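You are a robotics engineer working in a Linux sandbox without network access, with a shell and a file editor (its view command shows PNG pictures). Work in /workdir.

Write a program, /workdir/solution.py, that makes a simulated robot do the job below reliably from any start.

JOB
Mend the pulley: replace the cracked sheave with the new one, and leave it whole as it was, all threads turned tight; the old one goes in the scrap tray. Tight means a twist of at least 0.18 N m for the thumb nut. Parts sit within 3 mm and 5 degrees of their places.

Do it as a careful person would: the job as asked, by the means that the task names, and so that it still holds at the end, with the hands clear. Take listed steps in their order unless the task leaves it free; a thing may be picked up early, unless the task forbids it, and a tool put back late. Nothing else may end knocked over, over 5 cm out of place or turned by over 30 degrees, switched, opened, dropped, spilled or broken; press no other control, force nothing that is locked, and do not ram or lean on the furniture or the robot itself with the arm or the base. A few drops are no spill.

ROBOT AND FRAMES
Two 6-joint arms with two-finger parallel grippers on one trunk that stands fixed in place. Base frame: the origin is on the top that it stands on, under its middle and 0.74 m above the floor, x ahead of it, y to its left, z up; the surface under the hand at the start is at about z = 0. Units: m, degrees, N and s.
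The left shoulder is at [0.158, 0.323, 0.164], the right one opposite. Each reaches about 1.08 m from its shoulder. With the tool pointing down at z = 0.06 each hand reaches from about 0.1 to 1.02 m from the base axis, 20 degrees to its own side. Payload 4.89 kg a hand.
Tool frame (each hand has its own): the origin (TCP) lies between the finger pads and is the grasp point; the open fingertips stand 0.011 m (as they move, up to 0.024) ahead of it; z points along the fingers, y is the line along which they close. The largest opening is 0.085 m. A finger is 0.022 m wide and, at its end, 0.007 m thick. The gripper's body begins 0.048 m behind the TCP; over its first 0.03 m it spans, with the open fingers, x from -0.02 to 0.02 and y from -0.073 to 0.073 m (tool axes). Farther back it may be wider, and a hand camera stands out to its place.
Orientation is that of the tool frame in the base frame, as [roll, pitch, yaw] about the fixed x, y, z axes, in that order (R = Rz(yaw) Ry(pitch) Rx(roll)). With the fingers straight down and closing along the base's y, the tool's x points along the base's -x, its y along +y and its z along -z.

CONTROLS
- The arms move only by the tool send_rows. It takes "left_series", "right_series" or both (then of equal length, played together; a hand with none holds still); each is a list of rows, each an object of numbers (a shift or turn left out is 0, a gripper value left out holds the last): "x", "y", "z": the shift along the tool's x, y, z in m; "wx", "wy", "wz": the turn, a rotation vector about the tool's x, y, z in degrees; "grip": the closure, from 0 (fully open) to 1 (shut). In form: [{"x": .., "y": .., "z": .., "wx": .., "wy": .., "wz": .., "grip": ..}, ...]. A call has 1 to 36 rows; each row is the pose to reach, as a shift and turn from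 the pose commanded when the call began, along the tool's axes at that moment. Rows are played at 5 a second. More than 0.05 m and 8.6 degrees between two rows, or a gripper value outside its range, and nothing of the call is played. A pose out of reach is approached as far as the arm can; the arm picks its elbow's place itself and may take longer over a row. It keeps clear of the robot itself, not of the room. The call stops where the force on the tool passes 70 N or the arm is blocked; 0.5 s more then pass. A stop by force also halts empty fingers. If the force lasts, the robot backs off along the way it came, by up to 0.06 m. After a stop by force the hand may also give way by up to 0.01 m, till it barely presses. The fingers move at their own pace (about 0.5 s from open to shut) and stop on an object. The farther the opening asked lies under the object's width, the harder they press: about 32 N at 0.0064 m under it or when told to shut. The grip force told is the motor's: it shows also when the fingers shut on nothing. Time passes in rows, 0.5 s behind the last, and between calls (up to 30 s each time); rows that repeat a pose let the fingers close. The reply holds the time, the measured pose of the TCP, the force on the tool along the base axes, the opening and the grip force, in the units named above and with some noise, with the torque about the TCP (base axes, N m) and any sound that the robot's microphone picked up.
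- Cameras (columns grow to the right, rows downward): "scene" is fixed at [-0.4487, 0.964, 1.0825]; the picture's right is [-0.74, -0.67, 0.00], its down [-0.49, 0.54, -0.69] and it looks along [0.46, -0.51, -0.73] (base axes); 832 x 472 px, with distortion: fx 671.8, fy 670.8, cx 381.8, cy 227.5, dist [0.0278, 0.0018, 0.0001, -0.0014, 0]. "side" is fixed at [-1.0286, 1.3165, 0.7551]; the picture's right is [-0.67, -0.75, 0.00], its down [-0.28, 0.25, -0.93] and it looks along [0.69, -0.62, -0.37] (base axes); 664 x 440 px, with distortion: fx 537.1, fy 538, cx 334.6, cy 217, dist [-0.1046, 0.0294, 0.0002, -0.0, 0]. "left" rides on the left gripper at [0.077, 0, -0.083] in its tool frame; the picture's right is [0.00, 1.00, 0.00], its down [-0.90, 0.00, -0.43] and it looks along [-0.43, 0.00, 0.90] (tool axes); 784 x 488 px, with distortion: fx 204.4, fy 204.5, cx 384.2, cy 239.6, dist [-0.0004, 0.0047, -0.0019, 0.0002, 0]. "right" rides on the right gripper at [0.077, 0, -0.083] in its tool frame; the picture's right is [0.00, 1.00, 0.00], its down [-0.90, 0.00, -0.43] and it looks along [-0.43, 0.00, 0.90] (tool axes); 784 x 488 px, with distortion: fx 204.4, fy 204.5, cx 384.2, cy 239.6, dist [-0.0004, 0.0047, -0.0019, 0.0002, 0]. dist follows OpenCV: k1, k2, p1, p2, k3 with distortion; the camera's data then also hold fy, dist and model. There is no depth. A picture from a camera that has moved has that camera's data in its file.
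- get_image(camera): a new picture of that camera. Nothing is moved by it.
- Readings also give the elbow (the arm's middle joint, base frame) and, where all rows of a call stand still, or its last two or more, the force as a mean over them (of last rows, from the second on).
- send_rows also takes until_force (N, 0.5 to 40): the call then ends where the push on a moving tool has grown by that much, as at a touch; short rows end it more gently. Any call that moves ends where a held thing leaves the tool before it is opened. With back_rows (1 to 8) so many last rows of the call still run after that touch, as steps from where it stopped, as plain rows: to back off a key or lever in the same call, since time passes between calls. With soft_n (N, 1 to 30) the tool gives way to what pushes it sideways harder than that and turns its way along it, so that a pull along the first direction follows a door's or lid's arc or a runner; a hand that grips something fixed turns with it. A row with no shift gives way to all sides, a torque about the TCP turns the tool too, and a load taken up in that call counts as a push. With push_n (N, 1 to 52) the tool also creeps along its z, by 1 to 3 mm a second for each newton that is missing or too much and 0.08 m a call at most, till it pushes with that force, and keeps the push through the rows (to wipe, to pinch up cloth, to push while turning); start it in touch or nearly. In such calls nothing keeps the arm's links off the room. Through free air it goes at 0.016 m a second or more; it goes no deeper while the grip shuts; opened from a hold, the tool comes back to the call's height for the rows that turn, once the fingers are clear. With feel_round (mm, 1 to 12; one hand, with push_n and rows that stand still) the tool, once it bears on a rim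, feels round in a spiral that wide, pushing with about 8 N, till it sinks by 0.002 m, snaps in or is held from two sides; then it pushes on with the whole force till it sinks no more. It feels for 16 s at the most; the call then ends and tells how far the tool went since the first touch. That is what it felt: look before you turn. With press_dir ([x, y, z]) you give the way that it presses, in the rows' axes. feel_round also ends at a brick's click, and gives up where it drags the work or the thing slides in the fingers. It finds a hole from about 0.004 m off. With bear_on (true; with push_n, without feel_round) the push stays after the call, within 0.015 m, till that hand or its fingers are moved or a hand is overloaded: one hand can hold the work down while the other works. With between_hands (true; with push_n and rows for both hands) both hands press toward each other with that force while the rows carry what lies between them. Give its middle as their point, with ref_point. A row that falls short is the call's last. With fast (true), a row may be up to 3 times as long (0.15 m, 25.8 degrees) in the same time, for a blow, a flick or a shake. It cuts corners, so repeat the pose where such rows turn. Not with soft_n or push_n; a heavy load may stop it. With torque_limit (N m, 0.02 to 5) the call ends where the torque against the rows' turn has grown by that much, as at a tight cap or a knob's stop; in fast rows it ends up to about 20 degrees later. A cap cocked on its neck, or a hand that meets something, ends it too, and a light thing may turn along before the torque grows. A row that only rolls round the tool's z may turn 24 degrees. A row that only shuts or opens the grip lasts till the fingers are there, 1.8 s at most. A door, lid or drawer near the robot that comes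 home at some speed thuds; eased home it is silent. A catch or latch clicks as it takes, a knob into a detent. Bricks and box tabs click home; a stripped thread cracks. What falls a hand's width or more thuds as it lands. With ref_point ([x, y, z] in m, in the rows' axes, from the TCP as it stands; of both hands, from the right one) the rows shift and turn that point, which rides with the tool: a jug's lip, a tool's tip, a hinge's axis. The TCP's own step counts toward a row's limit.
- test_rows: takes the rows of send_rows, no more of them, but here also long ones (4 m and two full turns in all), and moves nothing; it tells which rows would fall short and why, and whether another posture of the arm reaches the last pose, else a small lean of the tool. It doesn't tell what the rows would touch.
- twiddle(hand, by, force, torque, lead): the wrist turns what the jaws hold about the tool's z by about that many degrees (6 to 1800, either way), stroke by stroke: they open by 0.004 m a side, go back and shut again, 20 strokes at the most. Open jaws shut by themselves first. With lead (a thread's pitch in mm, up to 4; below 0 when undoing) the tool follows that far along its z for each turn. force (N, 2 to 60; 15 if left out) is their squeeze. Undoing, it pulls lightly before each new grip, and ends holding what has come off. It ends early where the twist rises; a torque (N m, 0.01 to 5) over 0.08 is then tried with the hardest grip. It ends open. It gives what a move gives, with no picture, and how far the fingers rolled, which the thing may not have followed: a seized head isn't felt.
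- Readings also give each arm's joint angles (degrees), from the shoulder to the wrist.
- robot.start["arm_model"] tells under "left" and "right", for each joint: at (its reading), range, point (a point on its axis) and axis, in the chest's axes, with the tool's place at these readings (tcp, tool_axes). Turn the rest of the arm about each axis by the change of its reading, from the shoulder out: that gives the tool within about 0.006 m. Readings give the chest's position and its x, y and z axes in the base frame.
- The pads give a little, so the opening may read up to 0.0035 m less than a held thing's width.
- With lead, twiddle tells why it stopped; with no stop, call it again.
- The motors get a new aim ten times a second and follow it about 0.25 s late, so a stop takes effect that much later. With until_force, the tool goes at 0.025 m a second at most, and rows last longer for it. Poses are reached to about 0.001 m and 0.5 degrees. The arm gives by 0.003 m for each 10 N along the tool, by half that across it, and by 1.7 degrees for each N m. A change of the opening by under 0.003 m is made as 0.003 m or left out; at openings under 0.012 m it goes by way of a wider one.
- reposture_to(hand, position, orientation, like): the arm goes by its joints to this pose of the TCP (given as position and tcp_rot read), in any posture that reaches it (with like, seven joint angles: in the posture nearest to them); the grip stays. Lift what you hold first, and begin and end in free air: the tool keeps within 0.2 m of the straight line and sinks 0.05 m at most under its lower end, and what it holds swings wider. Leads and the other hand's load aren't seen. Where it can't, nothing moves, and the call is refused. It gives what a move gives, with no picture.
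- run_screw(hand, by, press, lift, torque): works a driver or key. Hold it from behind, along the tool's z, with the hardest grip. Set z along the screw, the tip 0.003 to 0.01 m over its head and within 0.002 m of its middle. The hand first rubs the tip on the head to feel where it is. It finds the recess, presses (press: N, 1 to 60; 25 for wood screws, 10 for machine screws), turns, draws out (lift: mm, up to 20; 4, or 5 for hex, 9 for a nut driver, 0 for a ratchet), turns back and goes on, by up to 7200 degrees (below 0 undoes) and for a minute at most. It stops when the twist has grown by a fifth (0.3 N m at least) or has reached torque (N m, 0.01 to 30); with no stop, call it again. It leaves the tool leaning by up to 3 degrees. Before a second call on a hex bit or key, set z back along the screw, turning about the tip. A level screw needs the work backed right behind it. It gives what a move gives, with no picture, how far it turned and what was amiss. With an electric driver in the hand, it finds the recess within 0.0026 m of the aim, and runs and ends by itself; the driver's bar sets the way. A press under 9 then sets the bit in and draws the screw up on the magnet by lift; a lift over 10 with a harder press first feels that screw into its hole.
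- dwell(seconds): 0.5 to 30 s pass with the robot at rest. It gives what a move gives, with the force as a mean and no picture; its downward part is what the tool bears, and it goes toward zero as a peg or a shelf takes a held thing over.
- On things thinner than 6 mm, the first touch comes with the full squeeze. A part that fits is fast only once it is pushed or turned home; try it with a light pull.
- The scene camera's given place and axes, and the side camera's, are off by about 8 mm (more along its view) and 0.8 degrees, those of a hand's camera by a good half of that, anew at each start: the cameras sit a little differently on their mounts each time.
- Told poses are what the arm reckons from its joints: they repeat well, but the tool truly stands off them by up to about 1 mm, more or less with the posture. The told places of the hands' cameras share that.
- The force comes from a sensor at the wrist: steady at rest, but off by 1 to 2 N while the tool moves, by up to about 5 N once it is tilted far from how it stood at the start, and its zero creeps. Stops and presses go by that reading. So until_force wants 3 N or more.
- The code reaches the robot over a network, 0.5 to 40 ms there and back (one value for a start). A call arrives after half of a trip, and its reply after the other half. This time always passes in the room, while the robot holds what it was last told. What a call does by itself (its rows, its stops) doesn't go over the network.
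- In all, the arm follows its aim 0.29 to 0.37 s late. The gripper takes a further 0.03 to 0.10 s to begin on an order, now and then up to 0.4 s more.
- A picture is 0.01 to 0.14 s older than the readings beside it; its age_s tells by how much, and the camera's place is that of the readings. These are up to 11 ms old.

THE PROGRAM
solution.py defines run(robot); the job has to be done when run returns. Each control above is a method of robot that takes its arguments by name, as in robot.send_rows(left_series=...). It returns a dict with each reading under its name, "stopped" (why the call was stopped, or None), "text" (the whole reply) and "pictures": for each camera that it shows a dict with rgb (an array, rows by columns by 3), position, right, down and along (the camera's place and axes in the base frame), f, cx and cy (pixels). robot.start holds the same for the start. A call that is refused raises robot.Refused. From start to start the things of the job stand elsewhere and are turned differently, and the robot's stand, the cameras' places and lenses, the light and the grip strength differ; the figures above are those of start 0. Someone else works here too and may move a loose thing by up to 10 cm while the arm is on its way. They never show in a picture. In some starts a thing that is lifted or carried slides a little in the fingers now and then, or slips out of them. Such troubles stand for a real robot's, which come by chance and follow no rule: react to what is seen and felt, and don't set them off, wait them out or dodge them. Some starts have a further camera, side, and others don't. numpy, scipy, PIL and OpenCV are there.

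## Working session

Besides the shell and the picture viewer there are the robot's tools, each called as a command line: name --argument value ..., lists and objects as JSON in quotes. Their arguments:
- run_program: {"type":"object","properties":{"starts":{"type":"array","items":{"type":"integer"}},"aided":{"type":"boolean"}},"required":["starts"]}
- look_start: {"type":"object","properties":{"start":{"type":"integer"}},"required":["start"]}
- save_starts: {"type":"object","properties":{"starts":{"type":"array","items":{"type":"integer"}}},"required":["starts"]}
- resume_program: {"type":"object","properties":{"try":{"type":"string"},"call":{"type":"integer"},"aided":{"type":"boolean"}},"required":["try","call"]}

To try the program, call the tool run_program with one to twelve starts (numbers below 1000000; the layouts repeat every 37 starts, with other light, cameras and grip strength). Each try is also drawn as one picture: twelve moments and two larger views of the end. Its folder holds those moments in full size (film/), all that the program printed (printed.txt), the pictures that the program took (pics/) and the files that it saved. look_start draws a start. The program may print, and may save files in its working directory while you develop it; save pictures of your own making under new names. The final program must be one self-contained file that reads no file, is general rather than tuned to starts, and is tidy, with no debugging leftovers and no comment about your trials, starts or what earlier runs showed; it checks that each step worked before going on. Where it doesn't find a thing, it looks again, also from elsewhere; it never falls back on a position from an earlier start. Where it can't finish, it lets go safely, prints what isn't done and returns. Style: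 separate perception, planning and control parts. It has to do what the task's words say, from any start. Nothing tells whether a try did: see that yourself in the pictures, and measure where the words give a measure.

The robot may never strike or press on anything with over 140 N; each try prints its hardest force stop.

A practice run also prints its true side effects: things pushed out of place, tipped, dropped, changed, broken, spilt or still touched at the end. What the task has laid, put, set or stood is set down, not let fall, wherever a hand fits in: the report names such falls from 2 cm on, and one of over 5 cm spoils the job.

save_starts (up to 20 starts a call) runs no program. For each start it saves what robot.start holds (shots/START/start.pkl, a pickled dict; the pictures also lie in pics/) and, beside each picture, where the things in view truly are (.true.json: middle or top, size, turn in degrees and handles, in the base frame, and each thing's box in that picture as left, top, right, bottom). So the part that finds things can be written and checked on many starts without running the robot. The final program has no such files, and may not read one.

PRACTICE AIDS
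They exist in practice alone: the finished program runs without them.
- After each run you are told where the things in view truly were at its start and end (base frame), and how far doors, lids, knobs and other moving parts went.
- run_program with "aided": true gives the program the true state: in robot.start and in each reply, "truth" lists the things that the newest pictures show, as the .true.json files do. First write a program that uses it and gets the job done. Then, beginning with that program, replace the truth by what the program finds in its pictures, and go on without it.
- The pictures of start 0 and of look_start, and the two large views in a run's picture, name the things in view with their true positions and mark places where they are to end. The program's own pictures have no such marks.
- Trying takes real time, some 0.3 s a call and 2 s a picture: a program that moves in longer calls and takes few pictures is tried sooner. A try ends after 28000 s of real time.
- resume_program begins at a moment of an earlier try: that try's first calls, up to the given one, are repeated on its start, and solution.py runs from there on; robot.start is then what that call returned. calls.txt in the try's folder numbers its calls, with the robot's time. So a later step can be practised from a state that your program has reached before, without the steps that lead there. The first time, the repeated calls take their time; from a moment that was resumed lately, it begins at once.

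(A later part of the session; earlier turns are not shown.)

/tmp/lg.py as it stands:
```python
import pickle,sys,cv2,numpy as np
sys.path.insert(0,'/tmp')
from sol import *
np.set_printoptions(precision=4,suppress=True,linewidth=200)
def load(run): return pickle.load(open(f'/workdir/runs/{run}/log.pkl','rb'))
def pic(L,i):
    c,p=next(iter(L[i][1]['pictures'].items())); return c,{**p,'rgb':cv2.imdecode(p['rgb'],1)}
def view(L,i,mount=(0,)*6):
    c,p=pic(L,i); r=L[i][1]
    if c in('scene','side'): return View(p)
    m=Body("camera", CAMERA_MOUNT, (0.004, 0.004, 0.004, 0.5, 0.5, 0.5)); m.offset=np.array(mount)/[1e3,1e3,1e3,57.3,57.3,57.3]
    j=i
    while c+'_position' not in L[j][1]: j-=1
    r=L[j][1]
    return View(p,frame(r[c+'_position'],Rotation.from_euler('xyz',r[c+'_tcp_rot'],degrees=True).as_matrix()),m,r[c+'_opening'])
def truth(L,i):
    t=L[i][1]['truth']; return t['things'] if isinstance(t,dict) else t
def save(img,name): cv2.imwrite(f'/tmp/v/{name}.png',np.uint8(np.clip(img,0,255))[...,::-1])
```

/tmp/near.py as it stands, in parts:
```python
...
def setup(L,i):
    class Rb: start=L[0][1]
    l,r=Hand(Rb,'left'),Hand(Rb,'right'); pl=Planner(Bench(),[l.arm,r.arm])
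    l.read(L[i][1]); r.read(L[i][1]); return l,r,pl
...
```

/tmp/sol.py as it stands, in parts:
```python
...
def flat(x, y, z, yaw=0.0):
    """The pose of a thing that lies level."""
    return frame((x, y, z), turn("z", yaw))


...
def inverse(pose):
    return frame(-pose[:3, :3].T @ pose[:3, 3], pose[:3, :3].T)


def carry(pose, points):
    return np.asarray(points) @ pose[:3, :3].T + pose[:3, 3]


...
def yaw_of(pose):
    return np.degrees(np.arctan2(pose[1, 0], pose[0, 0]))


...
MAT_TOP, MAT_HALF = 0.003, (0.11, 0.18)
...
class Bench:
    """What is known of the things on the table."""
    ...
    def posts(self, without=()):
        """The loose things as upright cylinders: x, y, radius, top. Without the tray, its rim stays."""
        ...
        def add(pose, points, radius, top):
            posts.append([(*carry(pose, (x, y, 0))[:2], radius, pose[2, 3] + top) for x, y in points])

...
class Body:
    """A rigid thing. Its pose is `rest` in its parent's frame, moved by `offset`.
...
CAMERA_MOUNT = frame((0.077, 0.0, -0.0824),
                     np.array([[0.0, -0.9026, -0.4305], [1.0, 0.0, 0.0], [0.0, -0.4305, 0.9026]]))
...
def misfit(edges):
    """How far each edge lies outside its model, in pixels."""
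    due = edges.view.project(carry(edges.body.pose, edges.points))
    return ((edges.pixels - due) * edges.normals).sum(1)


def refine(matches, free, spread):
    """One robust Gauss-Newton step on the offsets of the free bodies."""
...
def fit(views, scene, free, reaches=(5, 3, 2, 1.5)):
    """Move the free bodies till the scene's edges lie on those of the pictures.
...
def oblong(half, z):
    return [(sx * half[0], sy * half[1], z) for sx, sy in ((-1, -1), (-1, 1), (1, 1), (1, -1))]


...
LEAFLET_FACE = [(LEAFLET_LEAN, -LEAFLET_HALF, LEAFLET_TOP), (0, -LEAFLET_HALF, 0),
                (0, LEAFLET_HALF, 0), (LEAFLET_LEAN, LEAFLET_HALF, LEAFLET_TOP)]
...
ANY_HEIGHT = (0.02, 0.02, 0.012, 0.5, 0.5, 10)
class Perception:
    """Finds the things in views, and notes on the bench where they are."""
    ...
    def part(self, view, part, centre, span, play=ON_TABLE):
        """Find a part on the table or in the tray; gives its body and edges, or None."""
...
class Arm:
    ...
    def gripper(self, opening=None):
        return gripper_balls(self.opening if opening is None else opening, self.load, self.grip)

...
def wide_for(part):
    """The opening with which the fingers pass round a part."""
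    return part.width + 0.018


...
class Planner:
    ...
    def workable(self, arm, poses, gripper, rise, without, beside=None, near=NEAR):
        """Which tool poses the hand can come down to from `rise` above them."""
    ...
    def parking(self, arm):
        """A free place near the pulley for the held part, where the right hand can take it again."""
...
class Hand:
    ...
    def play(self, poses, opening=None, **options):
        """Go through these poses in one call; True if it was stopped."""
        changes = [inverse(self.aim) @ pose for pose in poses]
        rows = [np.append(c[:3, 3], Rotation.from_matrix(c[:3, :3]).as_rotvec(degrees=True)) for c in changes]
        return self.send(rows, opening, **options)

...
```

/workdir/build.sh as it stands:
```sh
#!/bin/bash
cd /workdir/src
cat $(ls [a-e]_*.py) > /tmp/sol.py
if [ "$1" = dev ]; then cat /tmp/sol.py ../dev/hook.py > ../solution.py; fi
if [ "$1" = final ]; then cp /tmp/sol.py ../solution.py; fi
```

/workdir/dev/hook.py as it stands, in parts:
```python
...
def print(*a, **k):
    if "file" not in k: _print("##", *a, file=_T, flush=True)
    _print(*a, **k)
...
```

```bash
cd /workdir && ./build.sh && cat > /tmp/cal.py <<'EOF'
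import sys; sys.path.insert(0,'/tmp')
from lg import *
L=load('018_start25')
b=Bench(); b.mat=flat(.266,.14,0); P=Perception(b)
m=Body("camera", CAMERA_MOUNT, (0.004, 0.004, 0.004, 0.5, 0.5, 0.5))
F=[]
b.spare.pose=flat(.251,.505,0,90)
for i in (22,25,27,29):
    v=view(L,i); v.mount=m
    r=P.part(v,b.spare,(.251,.505),.12,ANY_HEIGHT); F.append((v,*r)); print(v.tool[:3,3], yaw_of(v.tool), v.tool[:3,2])
views, bodies = [view for view, _, _ in F], F[0][1]
same = {body: bodies[key] for _, own, _ in F for key, body in own.items()}
edges = [e._replace(body=same[e.body]) for _, _, own in F for e in own]
free=[*bodies.values(), m]
for body in bodies.values(): body.play[2]=0.0007
S=np.array([1e3]*3+[57.3]*3)
for spread in (50,50,10,4,2):
    refine(edges,free,spread); print(spread,m.offset*S,free[0].offset*S,[np.std(misfit(e)).round(2) for e in edges])
edges = fit(views, list(bodies.values()), free, (2.5, 1.5))
print(m.offset*S,free[0].offset*S)
print([np.mean(np.concatenate([np.abs(misfit(e)) < 0.9 for e in edges if e.view is view])) for view in views])
EOF
python3 /tmp/cal.py
```

```text
[0.2437 0.5138 0.1516] -60.20000000000001 [-0.0009  0.0015 -1.    ]
[0.2572 0.5142 0.1518] -119.89999999999999 [-0.0002 -0.0039 -1.    ]
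[0.2633 0.5026 0.1517] -179.9 [-0.0035 -0.     -1.    ]
[0.257  0.4925 0.1515] 120.09999999999998 [ 0.0048 -0.0013 -1.    ]
50 [-0.8276 -1.3671  9.6982  0.2257  0.009  -0.0486] [ 0.0534 -1.7002  0.2544  0.1218 -0.2218  0.0136] [np.float64(0.41), np.float64(0.38), np.float64(0.25), np.float64(0.2)]
50 [-0.7846 -1.3433  9.6979  0.2366 -0.0001 -0.0538] [ 0.0351 -1.6902  0.2542  0.121  -0.2164  0.2631] [np.float64(0.41), np.float64(0.38), np.float64(0.25), np.float64(0.2)]
10 [-0.7785 -1.3491  9.6705  0.2346 -0.0008 -0.0566] [ 0.0364 -1.6896  0.2539  0.1176 -0.21   -0.7364] [np.float64(0.41), np.float64(0.38), np.float64(0.25), np.float64(0.2)]
4 [-0.7423 -1.3696  9.4171  0.2221 -0.0101 -0.0484] [ 0.0431 -1.6856  0.2487  0.1074 -0.1771  3.2386] [np.float64(0.42), np.float64(0.39), np.float64(0.26), np.float64(0.21)]
2 [-0.6949 -1.1954  7.0828  0.1837 -0.0142 -0.0807] [ 0.0791 -1.6794  0.1851  0.0711 -0.0976 -9.6484] [np.float64(0.53), np.float64(0.47), np.float64(0.38), np.float64(0.31)]
[-0.5923 -0.9152  1.6231  0.0679 -0.038  -0.048 ] [ 0.1542 -1.6544  0.0454  0.0184  0.0237 -5.0039]
[np.float64(0.4423076923076923), np.float64(0.4411764705882353), np.float64(0.4174757281553398), np.float64(0.4174757281553398)]
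```

```bash
cd /workdir && cat src/c_plan.py
```

```text
# ======================================================================================
# Planning
# ======================================================================================

def beads(start, end, radius, count):
    """Balls along a line, each as x, y, z, radius."""
    points = np.linspace(*np.broadcast_arrays(start, end), count, axis=-2)
    return np.concatenate([points, np.full((*points.shape[:-1], 1), radius)], -1)


def gap_to_balls(balls, others):
    """For each row of balls its least gap to the others, which may differ from row to row."""
    a, b = balls[..., :3], np.swapaxes(others[..., :3], -1, -2)
    squares = (a * a).sum(-1, keepdims=True) + (b * b).sum(-2, keepdims=True) - 2 * a @ b
    return ((np.sqrt(np.maximum(squares, 0)) - others[..., None, :, 3]).min(-1) - balls[..., 3]).min(-1)


def gap_to_posts(balls, posts):
    """For each row of balls its least gap to upright cylinders (x, y, radius, top)."""
    aside = np.hypot(balls[..., :1] - posts[:, 0], balls[..., 1:2] - posts[:, 1]) - posts[:, 2]
    above = balls[..., 2:3] - posts[:, 3]
    gaps = np.where((aside > 0) & (above > 0), np.hypot(aside, above), np.maximum(aside, above))
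    return (gaps.min(-1) - balls[..., 3]).min(-1)


def gripper_balls(opening, load=None, grip=None):
    """The bulk of a gripper, its camera and what it holds, in the tool's frame."""
    tip = finger_tip(opening)
    balls = [(0, 0, -0.09, 0.042), (-0.035, 0, -0.1, 0.028), (0.08, 0, -0.09, 0.026), (0.05, 0, -0.11, 0.025)]
    for side in (-1, 1):
        balls += [(0, side * (0.035 + 0.2 * opening), -0.06, 0.022), (0, side * (opening / 2 + 0.012), tip - 0.045, 0.018)]
        balls += [(x, side * (opening / 2 + 0.004), tip - back, 0.006) for x in (-0.006, 0.006) for back in (0.006, 0.02)]
    if load is not None:
        rim, _ = outline(0, PLATE_HALF * load.is_plate, load.width / 2 - 0.004, 0.016)
        balls += [(*point, 0.004) for point in carry(grip, rim + 0.004 * UP)]
    return np.array(balls)


Posture = namedtuple("Posture", "tool joints sound trunk forearm wrist")


class Arm:
    """An arm's kinematics and bulk, with how it now stands and what it holds.

    A stance is the TCP's place, x and y of the tool's z axis, and the last joint's angle.
    `grip` is the pose of the held part in the tool's frame, and `caution` a further gap to
    be kept from the robot itself.
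    """

    UPPER, FORE, OFFSET, LINK, TOOL = 0.425, 0.392, 0.134, 0.1, 0.242
    # The robot keeps other links this much further from each ball of a trunk.
    KEPT_OFF = np.outer([0.013] * 4 + [0.024] * 19, (0, 0, 0, 1))
    LOWEST = np.array([-168, -90, 22, -60, 25, -170])
    HIGHEST = np.array([168, 107, 162, 267, 155, 170])

    def __init__(self, name, start):
        self.name, self.side = name, 1 if name == "right" else -1
        self.shoulder = np.add(start["chest position"], start["arm_model"][name]["point"][0])
        aside = (0.3, 0.2) if name == "right" else (-0.1, 0.41)
        self.rest = np.array([*(self.shoulder[:2] + aside), CRUISE, 0, 0, 0])
        self.stance = self.opening = self.load = self.grip = self.other = None
        self.caution = 0.0

    def solve(self, stances):
        """The elbow-up posture for each stance."""
        stances = np.atleast_2d(stances)
        z = np.column_stack([stances[:, 3:5], -np.sqrt(1 - (stances[:, 3:5] ** 2).sum(1))])
        centre = stances[:, :3] - self.TOOL * z
        out = centre - self.shoulder
        radius = np.maximum(np.hypot(out[:, 0], out[:, 1]), self.OFFSET)
        heading = np.arctan2(out[:, 1], out[:, 0]) - self.side * np.arcsin(self.OFFSET / radius)
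        ahead = np.column_stack([np.cos(heading), np.sin(heading), 0 * heading])
        lateral = self.side * np.cross(UP, ahead)
        link = self.side * np.cross(z, lateral)
        link /= np.linalg.norm(link, axis=1, keepdims=True)
        knee = centre - self.LINK * link
        wrist = knee - self.OFFSET * lateral
        forth, rise = ((wrist - self.shoulder) * ahead).sum(1), wrist[:, 2] - self.shoulder[2]
        bend = np.arccos(np.clip((forth ** 2 + rise ** 2 - self.UPPER ** 2 - self.FORE ** 2)
                                 / (2 * self.UPPER * self.FORE), -1, 1))
        lean = np.arctan2(forth, rise) - np.arctan2(self.FORE * np.sin(bend), self.UPPER + self.FORE * np.cos(bend))
        elbow = self.shoulder + self.UPPER * (np.sin(lean)[:, None] * ahead + np.cos(lean)[:, None] * UP)
        nod = lean + bend + np.arctan2(link[:, 2], (link * ahead).sum(1))
        joints = np.degrees([self.side * heading, lean, bend, nod, np.arccos((z * lateral).sum(1))]).T
        joints = np.column_stack([wrap(joints[:, 0]), joints[:, 1:], stances[:, 5]])
        sound = (radius > self.OFFSET + 0.03) & np.all((joints >= self.LOWEST) & (joints <= self.HIGHEST), 1)

        roll = np.radians(self.side * stances[:, 5:])
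        x = -np.cos(roll) * link - np.sin(roll) * np.cross(z, link)
        tool = np.tile(np.eye(4), (len(stances), 1, 1))
        tool[:, :3] = np.stack([x, np.cross(z, x), z, stances[:, :3]], -1)
        trunk = np.hstack([beads(self.shoulder - 0.1 * UP + 0 * z, self.shoulder + 0.02 * UP, 0.066, 4),
                           beads(self.shoulder + 0.05 * lateral, self.shoulder + 0.155 * lateral, 0.063, 4),
                           beads(self.shoulder + 0.138 * lateral, elbow + 0.138 * lateral, 0.057, 11),
                           beads(elbow + 0.155 * lateral, elbow, 0.065, 4)])
        joints_of_wrist = np.hstack([beads(wrist - 0.015 * lateral, knee, 0.048, 4),
                                     beads(knee - 0.015 * link, centre, 0.048, 4),
                                     beads(centre - 0.02 * z, centre + 0.12 * z, 0.045, 5)])
        return Posture(tool, joints, sound, trunk, beads(elbow, wrist, 0.046, 11), joints_of_wrist)

    def stances(self, poses):
        poses = np.reshape(poses, (-1, 4, 4))
        stances = np.column_stack([poses[:, :3, 3], poses[:, :2, 2], np.zeros(len(poses))])
        unrolled = self.solve(stances).tool
        x, y = ((poses[:, :3, 0] * unrolled[:, :3, axis]).sum(1) for axis in (0, 1))
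        stances[:, 5] = self.side * np.degrees(np.arctan2(y, x))
        return stances

    def pose(self, stance):
        return self.solve(stance).tool[0]

    def gripper(self, opening=None):
        return gripper_balls(self.opening if opening is None else opening, self.load, self.grip)

    @staticmethod
    def placed(posture, balls):
        """Balls given in the tool's frame, in the base frame."""
        centres = balls[:, :3] @ np.swapaxes(posture.tool[:, :3, :3], 1, 2) + posture.tool[:, None, :3, 3]
        return np.concatenate([centres, np.broadcast_to(balls[:, 3:], (*centres.shape[:2], 1))], -1)

    def shunned(self, posture, hand):
        """The balls that the other arm has to keep out of."""
        return np.hstack([posture.trunk + self.KEPT_OFF, np.hstack([posture.forearm, posture.wrist]) + (0, 0, 0, 0.008), hand])

    def bulk(self, stance, gripper):
        posture = self.solve(stance)
        return self.shunned(posture, self.placed(posture, gripper))[0]

    def efforts(self, stances):
        """How far it is to each stance; the base joint can't turn through its back."""
        swings = self.solve(stances).joints[:, 0] - self.solve(self.stance).joints[0, 0]
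        return effort(stances, self.stance) + 0.002 * np.abs(swings)

    def steps(self, start, end, length, degrees):
        """Stances from start (left out) to end, so close that no step is longer or turns more."""
        shares = np.linspace(0, 1, 41)
        posture = self.solve(start + shares[:, None] * (end - start))
        turns = Rotation.from_matrix(posture.tool[:, :3, :3])
        efforts = np.max([np.full(40, np.linalg.norm(end[:3] - start[:3]) / 40 / length),
                          np.degrees((turns[:-1].inv() * turns[1:]).magnitude()) / degrees,
                          np.abs(wrap(np.diff(posture.joints, axis=0))).max(1) / degrees], 0)
        total = np.append(0, np.cumsum(efforts + 1e-9))
        shares = np.interp(np.linspace(0, total[-1], int(total[-1]) + 2)[1:], total, shares)
        return start + shares[:, None] * (end - start)


def effort(a, b):
    """A measure of the way between stances, in metres."""
    change = np.subtract(a, b)
    return (np.linalg.norm(change[..., :3], axis=-1) + 0.15 * np.linalg.norm(change[..., 3:5], axis=-1)
            + 0.0003 * np.abs(change[..., 5]))


def grip_on(part, yaw, tilt=0.0, along=0.0):
    """The part's pose in the tool's frame when the pads hold it by its rim, just over its foot."""
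    axes = pointing_down(yaw, tilt)
    lowest = (0.002 if part.shape == "nut" else 0.0015) + 0.011 * abs(axes[2, 0])
    middle = max(lowest + 0.002, min(part.height, PLATE_TOP))
    reach = finger_tip(part.width) + (middle - lowest) / axes[2, 2]
    return inverse(frame((along, 0, middle) - reach * axes[:, 2], axes))


def wide_for(part):
    """The opening with which the fingers pass round a part."""
    return part.width + 0.018


CRUISE = LEAFLET_TOP + 0.075  # a TCP this high passes over all that stands on the table
OVER_PINS = MAT_TOP + STUD_TOP + 0.021  # what is this high passes over the pulley
ROOM, NEAR = 0.008, 0.003  # the gaps kept on the way and at work
SWEEP = 66  # how far a hand turns a nut in one stroke while the other hand holds the pulley

# The camera stand between the arms, as posts and as balls.
STAND_POSTS = np.array([(0, 0, 0.052, 0.047), (0.058, -0.013, 0.016, 0.112), (0.058, 0.013, 0.016, 0.112),
                        *((x, 0, 0.028, 0.112) for x in np.linspace(-0.1, 0.04, 6))])
STAND_BALLS = beads((0, 0, 0.11), (-0.17, 0, 0.82), 0.023, 30)


class Planner:
    """Chooses poses and ways that keep the arms off the room, the things and each other."""

    def __init__(self, bench, arms):
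        self.bench, (self.left, self.right) = bench, arms
        self.left.other, self.right.other = self.right, self.left
        self.fixed_posts = np.vstack([STAND_POSTS, *((*arm.shoulder[:2], 0.077, 0.03) for arm in arms)])
        # Till the mat is found, the room is known to be free only as far as the arms first stood.
        balls = np.vstack([arm.bulk(arm.stance, arm.gripper()) for arm in arms])
        self.first_span = (balls[:, 0] + balls[:, 3]).max() + 0.02, (balls[:, 1] - balls[:, 3]).min() - 0.05
        self.random = np.random.default_rng(0)

    # ---- Clearance -------------------------------------------------------------------

    def gap_to_leaflet(self, balls):
        x, y, z = np.moveaxis(carry(inverse(self.bench.leaflet), balls[..., :3]), -1, 0)
        face = (z * LEAFLET_LEAN - x * LEAFLET_TOP) / np.hypot(LEAFLET_LEAN, LEAFLET_TOP)
        sides = np.stack([face, z - LEAFLET_TOP, x - LEAFLET_DEPTH, np.abs(y) - LEAFLET_HALF])
        return (sides.max(0) - 1.4 * balls[..., 3]).min(1) - 0.01

    def clearance(self, arm, stances, gripper, without=(), beside=None):
        """The least gap at each stance; `beside` is the other arm's bulk, if not as it stands."""
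        posture = arm.solve(stances)
        hand = arm.placed(posture, gripper)
        whole = np.hstack([posture.trunk[:, 4:], posture.forearm, posture.wrist, hand])
        if beside is None:
            beside = arm.other.bulk(arm.other.stance, arm.other.gripper())
        own = [gap_to_balls(whole, STAND_BALLS) - 0.005, gap_to_balls(arm.shunned(posture, hand), beside) - 0.005,
               gap_to_balls(np.hstack([posture.wrist[:, 4:], hand]), posture.trunk + arm.KEPT_OFF),
               gap_to_balls(hand, posture.forearm)]
        gaps = [np.min(own, 0) - arm.caution, (hand[:, :4, 2] - hand[:, :4, 3]).min(1) - MAT_TOP,
                gap_to_posts(np.hstack([posture.wrist, hand]), np.vstack([self.fixed_posts, self.bench.posts(without)]))]
        if self.bench.mat is None:
            front, flank = self.first_span
            gaps.append((hand[..., 2] - hand[..., 3]).min(1) - LEAFLET_TOP - 0.02)
        else:
            front, flank = self.bench.walls
            gaps.append(self.gap_to_leaflet(whole))
        gaps += [front - (whole[..., 0] + whole[..., 3]).max(1), (whole[..., 1] - whole[..., 3]).min(1) - flank]
        return np.where(posture.sound, np.min(gaps, 0), -1.0)

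    def at_rest(self, arm):
        return arm.bulk(arm.rest, gripper_balls(0.085))

    def workable(self, arm, poses, gripper, rise, without, beside=None, near=NEAR):
        """Which tool poses the hand can come down to from `rise` above them."""
        stances = arm.stances(poses)
        good = np.arange(len(stances))
        for share, margin in ((0, near), (1, ROOM), (0.33, near), (0.67, near)):
            if len(good):
                lifted = stances[good] + (0, 0, share * rise, 0, 0, 0)
                good = good[self.clearance(arm, lifted, gripper, without, beside) > margin]
        return np.isin(np.arange(len(stances)), good)

    def easiest(self, arm, poses, gripper, rise, without, costs=0.0, beside=None, near=NEAR):
        """The index of the workable tool pose that is soonest reached, or None."""
        order = np.argsort(costs + arm.efforts(arm.stances(poses)))
        for batch in np.array_split(order, len(order) // 48 + 1):
            good = batch[self.workable(arm, np.asarray(poses)[batch], gripper, rise, without, beside, near)]
            if len(good):
                return good[0]
        return None

    # ---- Ways ------------------------------------------------------------------------

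    def stopovers(self, arm, start, goal):
        """Stances by way of which a detour may lead."""
        stances = []
        for end, far in ((start, goal), (goal, start)):
            for z in (far[2], end[2] + 0.03, end[2] + 0.07, end[2] + 0.14, CRUISE):
                if z > end[2]:
                    stances += [(*end[:2], z, *end[3:]), (*end[:2], z, 0, 0, end[5]), (*end[:2], z, 0, 0, far[5])]
            for share in (0.33, 0.67):
                between = end + share * (far - end)
                stances += [(*between[:2], z, *between[3:]) for z in (end[2], end[2] + 0.03)]
        headings = arm.side * arm.solve([start, goal]).joints[:, 0]
        for _ in range(100):
            heading = self.random.uniform(headings.min() - 30, headings.max() + 30)
            place = arm.shoulder + turn("z", heading) @ (self.random.uniform(0.2, 0.55), arm.side * arm.OFFSET, 0)
            stances.append((*place[:2], self.random.uniform(0.06, 0.42), 0, 0, self.random.choice([start[5], goal[5]])))
        return np.array(stances)

    def route(self, arm, goal, gripper):
        """Stances that lead to the goal in clear straight legs."""
        nodes = np.vstack([arm.stance, goal, self.stopovers(arm, arm.stance, goal)])
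        room = np.minimum(self.clearance(arm, nodes, gripper), ROOM)
        nodes, room = (a[(room >= ROOM) | (np.arange(len(a)) < 2)] for a in (nodes, room))

        def clear(a, b):
            """From or to a tight place a leg may be as tight, but no tighter."""
            least = max(min(room[a], room[b], ROOM) - 0.0015, -0.05)
            return (self.clearance(arm, np.linspace(nodes[a], nodes[b], 7)[1:-1], gripper).min() > least
                    and self.clearance(arm, arm.steps(nodes[a], nodes[b], 0.012, 5), gripper).min() > least)

        came, queue = {}, [(0.0, 0.0, 0, -1)]
        while queue and room[1] > 0:
            _, cost, node, before = heapq.heappop(queue)
            if node in came or before >= 0 and not clear(before, node):
                continue
            came[node] = before
            if node == 1:
                way = [1]
                while came[way[0]]:
                    way.insert(0, came[way[0]])
                return nodes[way]
            for after in set(range(len(nodes))) - set(came):
                further = cost + effort(nodes[node], nodes[after]) + 0.02
                heapq.heappush(queue, (further + effort(nodes[after], goal), further, after, node))
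        return None

    # ---- Looking ---------------------------------------------------------------------

    def viewpoints(self, arm, target, distance, tilts, without=()):
        """Stances from which the hand's camera sees the target from about that far."""
        ray = turn("y", -17) @ UP
        eye = CAMERA_MOUNT[:3, 3]
        sight = beads(eye + 0.03 * ray, eye + (distance - 0.045) * ray, 0.006, 9)
        axes = [pointing_down(yaw, tilt) for tilt in tilts for yaw in range(0, 360, 15)]
        stances = arm.stances([frame(target - spin @ (eye + distance * ray), spin) for spin in axes])
        gripper = arm.gripper(None if arm.load else 0.085)
        return stances[(self.clearance(arm, stances, gripper) > ROOM)
                       & (self.clearance(arm, stances, np.vstack([gripper, sight]), without) > 0)]

    def viewpoint(self, arm, target, distance, without=()):
        for stretch, tilts in ((1, (0,)), (1, (-15, 15, -30, 30)), (1.35, (0, -15, 15, -30, 30)), (1.8, (0, -20, 20, 35))):
            stances = self.viewpoints(arm, target, stretch * distance, tilts, without)
            if len(stances):
                return stances[np.argmin(arm.efforts(stances))]
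        return None

    def ring_of_views(self, arm, target, without):
        """Up to four viewpoints, rolled as far from each other as may be."""
        ring = np.zeros((0, 6))
        for distance, tilts in ((0.17, (0,)), (0.22, (0,)), (0.22, (0, -15, 15, -30, 30)), (0.3, (0, -20, 20, -35, 35))):
            stances = self.viewpoints(arm, target, distance, tilts, without)
            if len(stances) >= 4:
                rolls = np.linspace(max(stances[:, 5].min(), -135), min(stances[:, 5].max(), 135), 4)
                leans = np.linalg.norm(stances[:, 3:5], axis=1)
                ring = stances[[np.argmin(np.abs(stances[:, 5] - roll) + 50 * leans) for roll in rolls]]
                if np.ptp(rolls) > 150:
                    break
        return ring if not len(ring) or abs(ring[0, 5] - arm.stance[5]) < abs(ring[-1, 5] - arm.stance[5]) else ring[::-1]

    # ---- Taking and putting ----------------------------------------------------------

    def rise_for(self, pose, in_pulley):
        """How far over its place a part is clear of what lies round it."""
        return OVER_PINS - pose[2, 3] if in_pulley else 0.045

    def seat_yaws(self, part):
        """The turns of the tool about a part in the pulley at which the fingers miss the studs."""
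        offsets = (0,) if part.is_plate else range(0, 180, 15) if part.shape == "nut" else (0, -12, 12, -24, 24)
        return np.array([offset + half for offset in offsets for half in (0, 180)], float)

    def grip(self, arm, part, pose, in_pulley, upright=False, beside=None):
        """The easiest grip on a part that lies at this pose, or None."""
        if in_pulley:
            choices = [(yaw - yaw_of(inverse(self.bench.pulley) @ pose), 0) for yaw in self.seat_yaws(part)]
        else:
            tilts = (0,) if upright else (0, -15, 15, -25, 25, -35, 35, -45, 45)
            choices = list(itertools.product((0, 180) if part.is_plate else range(0, 360, 10), tilts))
        grips = [grip_on(part, *choice) for choice in choices]
        costs = np.array([0.02 * abs(tilt) + 0.003 * abs(wrap(yaw, 180)) * in_pulley for yaw, tilt in choices])
        if upright and part.is_plate and not in_pulley:
            seat = self.bench.pulley @ part.seat
            fits = self.workable(arm, [seat @ inverse(g) for g in grips], gripper_balls(wide_for(part)),
                                 self.rise_for(seat, True), ["pulley"], beside)
            costs += 10.0 * ~fits
        tools, rise = np.array([pose @ inverse(g) for g in grips]), self.rise_for(pose, in_pulley)
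        without = ["pulley" if in_pulley else part]
        sights = beads(tools[:, :3] @ CAMERA_MOUNT[:, 3] + rise * UP, carry(pose, part.height * UP), NUT_RADIUS, 12)
        costs += 0.3 * (gap_to_posts(sights, np.vstack([self.fixed_posts, self.bench.posts(without)])) < 0)
        for near in (NEAR,) if upright or in_pulley else (NEAR, -0.002):
            best = self.easiest(arm, tools, gripper_balls(wide_for(part)), rise, without, costs, beside, near)
            if best is not None:
                return grips[best]
        return None

    def turned_for(self, arm, pose, yaws, rise, without, opening, costs=0.0):
        """The pose for the held part, turned so that the tool has the easiest of these yaws."""
        held = yaw_of(arm.grip)
        poses = [pose @ flat(0, 0, 0, yaw + 180 - held) for yaw in yaws]
        best = self.easiest(arm, [p @ inverse(arm.grip) for p in poses], arm.gripper(opening), rise, without, costs)
        return None if best is None else poses[best]

    def parking(self, arm):
        """A free place near the pulley for the held part, where the right hand can take it again."""
        bench, part = self.bench, arm.load
        spots = np.array(list(itertools.product(np.arange(0, 0.6, 0.012), np.arange(-0.42, 0.42, 0.012), [0.0])))
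        posts = np.vstack([self.fixed_posts + (0, 0, 0.015, 0), bench.posts()])
        now = yaw_of(arm.pose(arm.stance) @ arm.grip)
        yaws = [now, 90 + 180 * round((now - 90) / 180), 180 * round(now / 180)] if part.is_plate else [now]
        places = []
        for yaw in yaws:
            discs = np.pad(spots, ((0, 0), (0, 1)))[:, None] + np.column_stack(
                [part.discs()[:, :3] @ turn("z", yaw).T, part.discs()[:, 3]])
            margins = bench.mat_margin(discs[..., :3])
            on_mat, off_mat = margins.min(1) > part.width / 2 + 0.006, margins.max(1) < -part.width / 2 - 0.012
            free = (on_mat | off_mat) & (gap_to_posts(discs, posts) > 0.032) & (self.gap_to_leaflet(discs) > 0.015)
            costs = np.hypot(*(spots[:, :2] - bench.pulley[:2, 3]).T) + 0.03 * off_mat + 0.0003 * abs(yaw - now)
            places += [(cost, x, y, MAT_TOP * on, yaw) for cost, (x, y, _), on in zip(costs[free], spots[free], on_mat[free])]
        for _, *place in sorted(places)[:400]:
            poses = [flat(*place) @ flat(0, 0, 0, yaw) for yaw in ((0,) if part.is_plate else range(0, 360, 30))]
            best = self.easiest(arm, [p @ inverse(arm.grip) for p in poses], arm.gripper(wide_for(part)), 0.045, ())
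            if best is not None and self.grip(self.right, part, poses[best], False, True, self.at_rest(self.left)) is not None:
                return poses[best]
        return None

    def tray_place(self, arm, opening):
        """Where the held sheave can be set in the tray, if need be leaning a little from the arm."""
        tray, poses, costs = at_height(self.bench.tray, TRAY_FLOOR), [], []
        outward = np.cross(UP, tray[:3, 3] - arm.shoulder)
        for x, y, yaw, lean in itertools.product((0, -0.015, 0.015), (0, -0.015, 0.015), range(0, 360, 30), (0, 7, 14, 20)):
            level = tray @ flat(x, y, SHEAVE_RADIUS * np.sin(np.radians(lean)), yaw + 180 - yaw_of(arm.grip))
            spin = Rotation.from_rotvec(np.radians(lean) * outward / np.linalg.norm(outward)).as_matrix()
            poses.append(frame(level[:3, 3], spin @ level[:3, :3]))
            costs.append(10 * np.hypot(x, y) + 0.05 * lean)
        best = self.easiest(arm, [p @ inverse(arm.grip) for p in poses], arm.gripper(opening), 0.045, ["tray"], np.array(costs))
        return None if best is None else poses[best]

    def side_view(self, arm, over):
        """A tool pose beside `over` from which both the held part and the pulley are seen."""
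        poses = [over @ frame((x, y, z)) for z in (0, -0.03) for x, y in ((-0.04, -0.08), (-0.04, 0.08), (-0.11, 0))]
        costs = np.array([0, 0, 0.2, 0.3, 0.3, 0.5])
        best = self.easiest(arm, poses, arm.gripper(), 0.0, (), costs)
        return over if best is None else poses[best]

    # ---- Turning the nuts ------------------------------------------------------------

    def roll_range(self, nut_pose, beside=None):
        """The widest stretch of the right arm's last joint that is free over a nut."""
        arm, nut, rolls = self.right, self.bench.nuts[0], np.arange(-160, 161, 10)
        stances = np.tile(arm.stances(nut_pose @ inverse(grip_on(nut, 0))), (len(rolls), 1))
        stances[:, 5] = rolls
        free = self.workable(arm, arm.solve(stances).tool, gripper_balls(wide_for(nut)),
                             self.rise_for(nut_pose, True), ["pulley"], beside)
        runs = [[roll for roll, _ in run] for ok, run in itertools.groupby(zip(rolls, free), lambda pair: pair[1]) if ok]
        widest = max(runs, key=len, default=[0])
        return widest[0], widest[-1]

    def two_hands(self, pulley):
        """For each arm a nut and a grip on it, leaning apart, with room for a stroke; or None."""
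        nuts = sorted(self.bench.nuts, key=lambda nut: -(pulley @ nut.seat)[1, 3])
        gripper, nobody = gripper_balls(wide_for(nuts[0])), np.array([[0, 0, 9.0, 0]])
        options = []
        for arm, nut in zip((self.left, self.right), nuts):
            seat, inward, found = pulley @ nut.seat, 180 * (nut.seat[0, 3] > 0), []
            for aside, tilt in itertools.product((0, -20, 20, -40, 40, -60, 60), (14, 20, 8, 26, 3)):
                grip = grip_on(nut, inward + aside, tilt)
                stroke = [seat @ flat(0, 0, 0, a) @ inverse(grip) for a in np.linspace(-SWEEP / 2, SWEEP / 2, 5)]
                if self.workable(arm, stroke, gripper, 0.035, ["pulley"], nobody).all():
                    found.append((abs(aside) + 2 * abs(tilt - 15), nut, grip, stroke))
            options.append(found)
        for pair in sorted(itertools.product(*options), key=lambda pair: pair[0][0] + pair[1][0])[:80]:
            holders = [arm.bulk(arm.stances(option[3][2]), gripper) for arm, option in zip((self.left, self.right), pair)]
            if all(self.workable(arm, option[3], gripper, 0.035, ["pulley"], holder).all()
                   for arm, option, holder in zip((self.left, self.right), pair, holders[::-1])):
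                return [option[1:3] for option in pair]
        return None

    # ---- Room to work on the pulley --------------------------------------------------

    def suits(self, pulley):
        """Whether every step of the job can be done with the pulley at this pose."""
        beside, plate = self.at_rest(self.left), self.bench.layers[1]
        poses = [pulley @ flat(0, 0, PLATE_TOP, yaw) @ inverse(grip_on(plate, 0)) for yaw in (0, 180)]
        return (self.workable(self.right, poses, gripper_balls(wide_for(plate)), OVER_PINS - PLATE_TOP, ["pulley"], beside).any()
                and all(np.ptp(self.roll_range(pulley @ nut.seat, beside)) >= 150 for nut in self.bench.nuts)
                and self.two_hands(pulley) is not None)

    def pulley_grip(self, plate, *poses):
        """A grip on the top plate that the right hand can keep with the pulley at all these poses."""
        grips = [grip_on(plate, yaw, tilt, along) for along in (0, -0.02, 0.02, -0.035, 0.035)
                 for tilt in (0, -15, 15) for yaw in (0, 180)]
        good = np.all([self.workable(self.right, [pose @ plate.seat @ inverse(grip) for grip in grips],
                                     gripper_balls(wide_for(plate)), self.rise_for(pose @ plate.seat, True), ["pulley"])
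                       for pose in poses], 0)
        return grips[np.argmax(good)] if good.any() else None

    def work_place(self, plate):
        """The nearest pose on the mat that suits the job and that the pulley can be slid to."""
        bench, line = self.bench, np.arange(-0.15, 0.151, 0.015)
        posts = np.vstack([self.fixed_posts, bench.posts(["pulley"])])
        spine = [(x, 0, 0) for x in np.linspace(-EYE_X + 0.01, EYE_X - 0.01, 7)]

        def gap(pose):
            return gap_to_posts(np.column_stack([carry(pose, spine), np.full(7, PLATE_RADIUS)]), posts)

        def moved(x, y, yaw):
            return shifted(swung(bench.pulley, bench.pulley[:2, 3], yaw), (x, y, 0))

        moves = sorted(itertools.product(line, line, (0, -15, 15, -30, 30, -45, 45)),
                       key=lambda move: np.hypot(*move[:2]) + 0.001 * abs(move[2]))
        tried = 0
        for move in moves:
            pose = moved(*move)
            way = [moved(*np.multiply(move, share)) for share in (0.25, 0.5, 0.75)]
            if (bench.mat_margin(carry(pose, spine[1:-1])).min() < PLATE_RADIUS or gap(pose) < 0.02
                    or min(map(gap, way)) < min(gap(bench.pulley), 0.01) - 0.001):
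                continue
            if self.suits(pose) and self.pulley_grip(plate, bench.pulley, *way, pose) is not None:
                return pose
            if (tried := tried + 1) > 300:
                break
        return None
```

View /workdir/runs/018_start30/film.png

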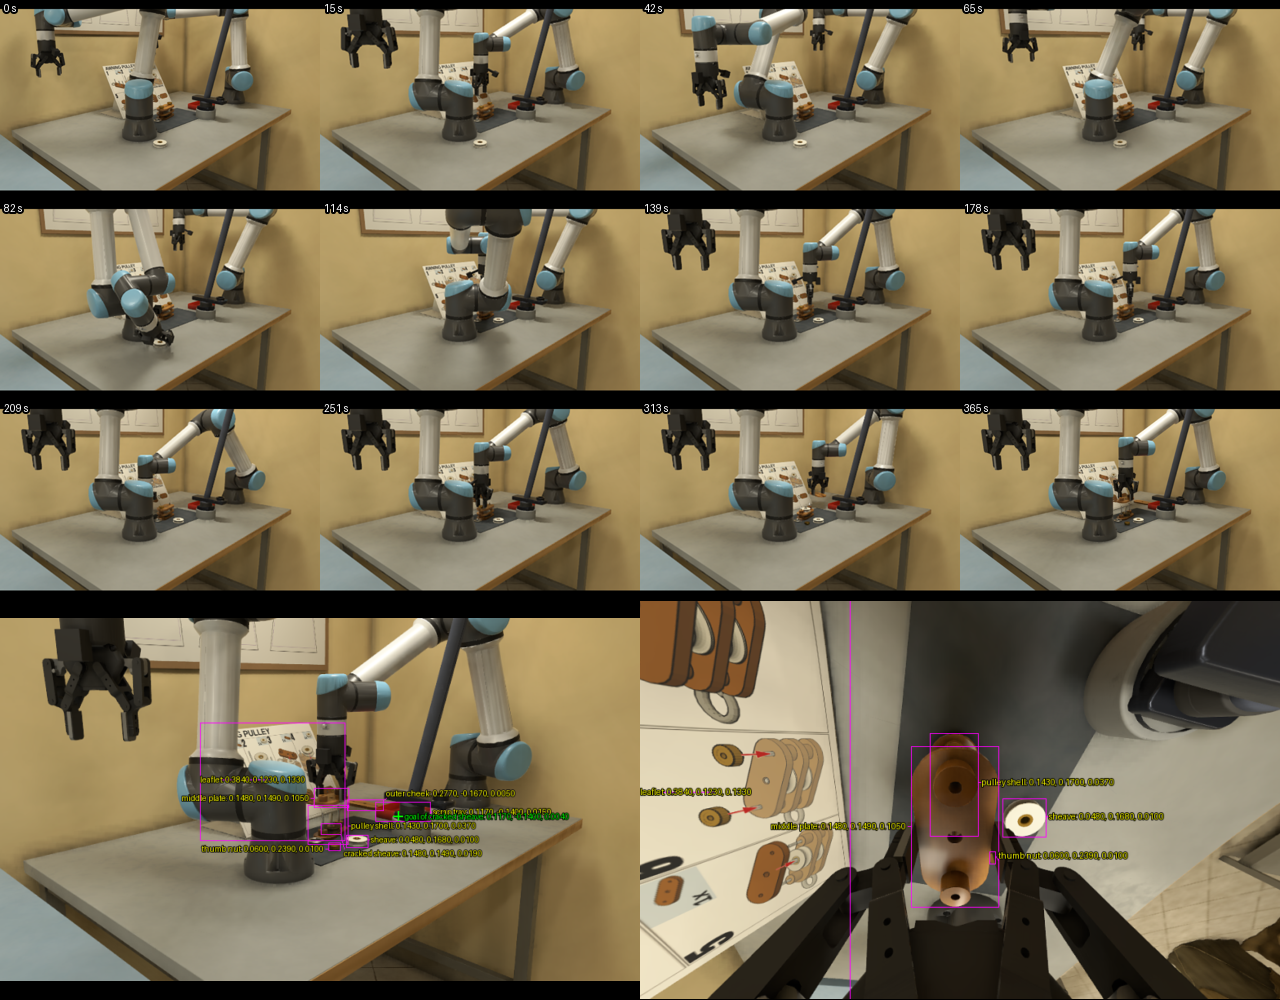

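```bash
cd /workdir && cat /tmp/near.py; cat /tmp/allmock.sh; grep -n "room True\|tray True" runs/018_start30/trace.txt; tail -12 runs/018_start30/trace.txt | cut -c1-160
```

```text
from lg import *
def setup(L,i):
    class Rb: start=L[0][1]
    l,r=Hand(Rb,'left'),Hand(Rb,'right'); pl=Planner(Bench(),[l.arm,r.arm])
    l.read(L[i][1]); r.read(L[i][1]); return l,r,pl
def pair(A,B):
    d=np.linalg.norm(A[:,None,:3]-B[None,:,:3],axis=2)-A[:,None,3]-B[None,:,3]; i,j=np.unravel_index(d.argmin(),d.shape); return round(float(d[i,j]),3),int(i),int(j)
def groups(a):
    p=a.solve(a.stance); return dict(trunk=p.trunk[0],fore=p.forearm[0],wrist=p.wrist[0],hand=a.placed(p,a.gripper())[0])
if __name__=='__main__':
  for run,i in (('017_start3',323),('017_start36',330)):
    L=load(run); l,r,pl=setup(L,i); A,B=groups(l.arm),groups(r.arm)
    print(L[i][1]['left_joint angles'],L[i][1]['right_joint angles'],L[i][1]['left_elbow'],L[i][1]['right_elbow'],A['trunk'][19],B['trunk'][19])
    print(sorted((pair(A[a],B[b]),a,b) for a in A for b in B)[:3])
cd /tmp; (timeout 560 python3 mock.py $(seq 0 2 36) > m0.txt 2>&1 &  timeout 560 python3 mock.py $(seq 1 2 35) > m1.txt 2>&1; wait); sort -n m0.txt m1.txt | cut -c1-230 | sed 's/calls //; s/rows //; s/pics //'
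6:    room True [0.114 0.156 0.   ] [0.289 0.116 4.   ]
8:    tray True [ 0.12  -0.135 90.   ]
27:    room True [0.11  0.136 0.   ] [0.285 0.116 4.   ]
162 r go<slide<rise<set_down 4 t350 [0.4072, -0.1805, 0.0722] q7 -27.7 F [0.9, -0.8, -1.0] Tz -0.02 op 0.0701  
163 r go<travel<hover<reach_for 2 t352 [0.3499, -0.2192, 0.0681] q7 -35.8 F [0.8, -0.4, -0.4] Tz 0.0 op 0.0741  
164 r go<travel<hover<reach_for 5 t353 [0.2774, -0.0993, 0.1489] q7 -35.9 F [0.7, -0.8, -0.8] Tz 0.0 op 0.0741  
165 r go<travel<hover<reach_for 8 t356 [0.1472, 0.149, 0.1139] q7 -35.9 F [0.9, -0.9, -0.5] Tz 0.0 op 0.0741  
166 PIC right look<see_part<reach_for<take
    pulley [  0.148    0.1493   0.0032 103.5993] shell 0.74/50 e(0.2 -0.7 0.7 -0.4); crack 0.00/0 e(0.0 0.3 0.2); middl 0.94/171 e(0.1 0.0 0.2 -0.5)
167 r go<slide<come_down<take 1 t357 [0.1482, 0.1493, 0.114] q7 -35.9 F [0.9, -0.9, -0.2] Tz -0.01 op 0.0741  
168 r lower<come_down<take<take_apart 17 t361 [0.1486, 0.1492, 0.0486] q7 -36.0 F [0.9, -0.5, 0.0] Tz 0.01 op 0.0741  
169 r shut_on<grasp<take<take_apart 1 t363 [0.1486, 0.1492, 0.0487] q7 -36.0 F [0.85, -0.52, 0.1] Tz 0.02 op 0.0561  
170 r go<slide<rise<take 9 t365 [0.1484, 0.1486, 0.114] q7 -36.0 F [1.0, -0.7, -1.4] Tz -0.04 op 0.0561  
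## Stopped: there is no room for the middle plate. Not done: take the pulley apart; put the cracked sheave in the scrap tray; put the pulley together with the n
## The hands couldn't be taken clear: there is no room for the middle plate.
```

```bash
cd /workdir && cat /tmp/mock.py; cat > /tmp/park.py <<'EOF'
from near import *
import time
L=load('018_start30'); l,r,pl=setup(L,170); b=pl.bench
b.mat=flat(.11,.136,0); b.leaflet=flat(.285,.116,0,4); b.tray=flat(.12,-.135,0,90); b.walls=(.54,-.555); b.pulley=flat(.148,.149,.003,103.6)
def put(p,*a): p.place,p.pose='loose',flat(*a)
put(b.spare,.048,.168,.003); put(b.nuts[0],.06,.239,.003); put(b.nuts[1],.192,.252,.003); put(b.layers[3],.277,-.167,0,180); put(b.layers[2],.407,-.18,0)
m=b.layers[1]; m.place='hand'; r.arm.load=m; r.arm.grip=inverse(r.pose)@flat(.148,.149,.093,103.6)
t=time.time(); p=pl.parking(r.arm); print(p if p is None else (p[:3,3],yaw_of(p)),time.time()-t)
img=np.zeros((700,900,3),np.uint8)
px=lambda x,y:(int(450-y*800),int(600-x*800))
for x,y,rad,top in np.vstack([pl.fixed_posts,b.posts()]): cv2.circle(img,px(x,y),int(rad*800),(90,90,90),-1)
spots=np.array(list(itertools.product(np.arange(-0.1,0.6,0.012),np.arange(-0.5,0.5,0.012))))
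for k,yaw in enumerate((103.6,180,0,270)):
    poses=[flat(x,y,0,yaw)@inverse(r.arm.grip) for x,y in spots]
    ok=pl.workable(r.arm,poses,r.arm.gripper(wide_for(m)),0.045,())
    for x,y in spots[ok]: cv2.circle(img,tuple(np.add(px(x,y),((k%2)*4,(k//2)*4))),1,[(255,0,0),(0,255,0),(80,80,255),(255,255,0)][k],-1)
cv2.polylines(img,[np.int32([px(*carry(b.mat,p)[:2]) for p in oblong(MAT_HALF,0)])],True,(255,255,255))
cv2.polylines(img,[np.int32([px(*carry(b.leaflet,p)[:2]) for p in LEAFLET_FACE])],True,(255,255,255))
save(img,'park')
EOF
cd /tmp && python3 park.py
```

```text
import os; os.environ['OPENBLAS_NUM_THREADS']='1'
from ds import *
import time,traceback,io,contextlib
LAY=pickle.load(open('/tmp/lay.pkl','rb'))
class Refused(Exception): pass
class Mock:
    Refused=Refused
    def __init__(s,i):
        s.start,_=shot(i); s.pose={h:toolpose(s.start,h) for h in('left','right')}; s.op={'left':.085,'right':.085}; s.calls=0; s.rows=0; s.pics=0; s.width=0
    def send_rows(s,left_series=None,right_series=None,**k):
        h='left' if left_series else 'right'; rows=left_series or right_series
        assert 1<=len(rows)<=36,len(rows)
        prev=np.eye(4); s.calls+=1; s.rows+=len(rows); stopped=None
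        for r in rows:
            d=twist(np.array([r['x'],r['y'],r['z'],*np.radians([r['wx'],r['wy'],r['wz']])]))
            only=abs(r['wx'])+abs(r['wy'])+abs(r['x'])+abs(r['y'])<1e-9
            assert np.linalg.norm(d[:3,3]-prev[:3,3])<=0.05 and angle_between(prev,d)<=(24 if only else 8.6),(r,angle_between(prev,d)); prev=d
            if 'grip' in r: s.op[h]=0.085*(1-r['grip']) or s.width
        s.pose[h]=s.pose[h]@prev
        if k.get('until_force')==4.0 : 
            stopped='force'; s.pose[h]=shifted(s.pose[h],0.002*UP)
        return {'stopped':stopped,h+'_position':s.pose[h][:3,3],h+'_tcp_rot':Rotation.from_matrix(s.pose[h][:3,:3]).as_euler('xyz',degrees=True),h+'_contact_force':[0,0,0],h+'_ft_torque':[0,0,0],h+'_opening':s.op[h]}
class V:
    def __init__(s,h): s.tool=h.pose; s.mount=h.mount
def run_mock(i,tweak=None,verbose=False):
    lay=dict(LAY[i]); 
    if tweak: tweak(lay)
    R=Mock(i); log=[]
    tray=lay['tray'] or (0.117,-0.19,0)
    def look(h): R.pics+=1; return V(h)
    sol.Hand.look=look; sol.Job.fixed_views=lambda s:[]
    def shut(h,part): R.width=part.width; h.send(np.zeros((1,6)),0.0); return True
    sol.Hand.shut_on=shut
    sol.Hand.is_anchored=lambda h: job.bench.spare.place=='pulley'
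    cnt=itertools.count()
    sol.Hand.twist_about=lambda h,c: 0.03*next(cnt)
    def room(s,v):
        s.bench.mat=flat(tray[0],tray[1]+0.29,0,0); s.bench.walls=(tray[0]+.43,tray[1]-.40); lf=lay['leaflet']; s.bench.leaflet=flat(lf[0],lf[1],0,lf[2])@frame((-0.097,0,0)); return True
    def pulley(s,v,c,span,play=None,also=()):
        p=s.bench.pulley if s.bench.pulley is not None else flat(*lay['pulley'][:2],0.003,lay['pulley'][2])
        b=s.stack(p); s.note_pulley(b)
        for x in b.values(): x.support=1
        return b,[]
    def ftray(s,v,c,span): s.bench.tray=flat(tray[0],tray[1],0,90); return True
    def part(s,v,p,c,span,play=None):
        if p.pose is None: p.pose=flat(*lay['spare'],0,90)
        return {p:None},[]
    P=sol.Perception; P.room=room; P.pulley=pulley; P.tray=ftray; P.part=part; P.calibrate=lambda s,f:True
    P.sightings=lambda s,v,p,c,span:[Sighting(.9,*lay['spare'],90)]
    P.is_discoloured=lambda *a:False
    P.in_hand=lambda s,v,p,g: Body(p.shape,g,FIXED)
    job=Job(R)
    for name in('park','slide_pulley'):
        def wrapf(f,name=name):
            def g(*a):
                if name=='park':
                    p=a[0].arm.load; tilt=np.degrees(np.arccos(-a[0].arm.grip[2,2]-1e-12)); r=f(*a); log.append(f"{a[0].name[0]}:{p.name[:3]}{'(%.0f)'%tilt if tilt>1 else ''} {apart(p.pose,job.bench.pulley)*100:.0f}")
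                else:
                    b=job.bench.pulley; r=f(*a); log.append('SLIDE %s %.0f %s'%(np.round(a[0][:2,3]-b[:2,3],3),yaw_of(inverse(b)@a[0]),r))
                return r
            return g
        setattr(job,name,wrapf(getattr(job,name)))
    t=time.process_time(); out=io.StringIO()
    try:
        with contextlib.redirect_stdout(out):
            for n,st in job.steps(): st()
            job.leave()
        res='ok'
    except Trouble as e:
        res='FAIL '+n+': '+str(e)
        if verbose: traceback.print_exc()
    print(i,res,'calls',R.calls,'rows',R.rows,'pics',R.pics,'cpu %.0f'%(time.process_time()-t),'|',', '.join(log),[l for l in out.getvalue().split('\n') if 'Mis' in l][:2] or '',flush=True)
    return job
if __name__=='__main__':
    for i in (map(int,sys.argv[1:]) if len(sys.argv)>1 else range(37)): run_mock(i,verbose=len(sys.argv)==2)
None 1.1766862869262695
```

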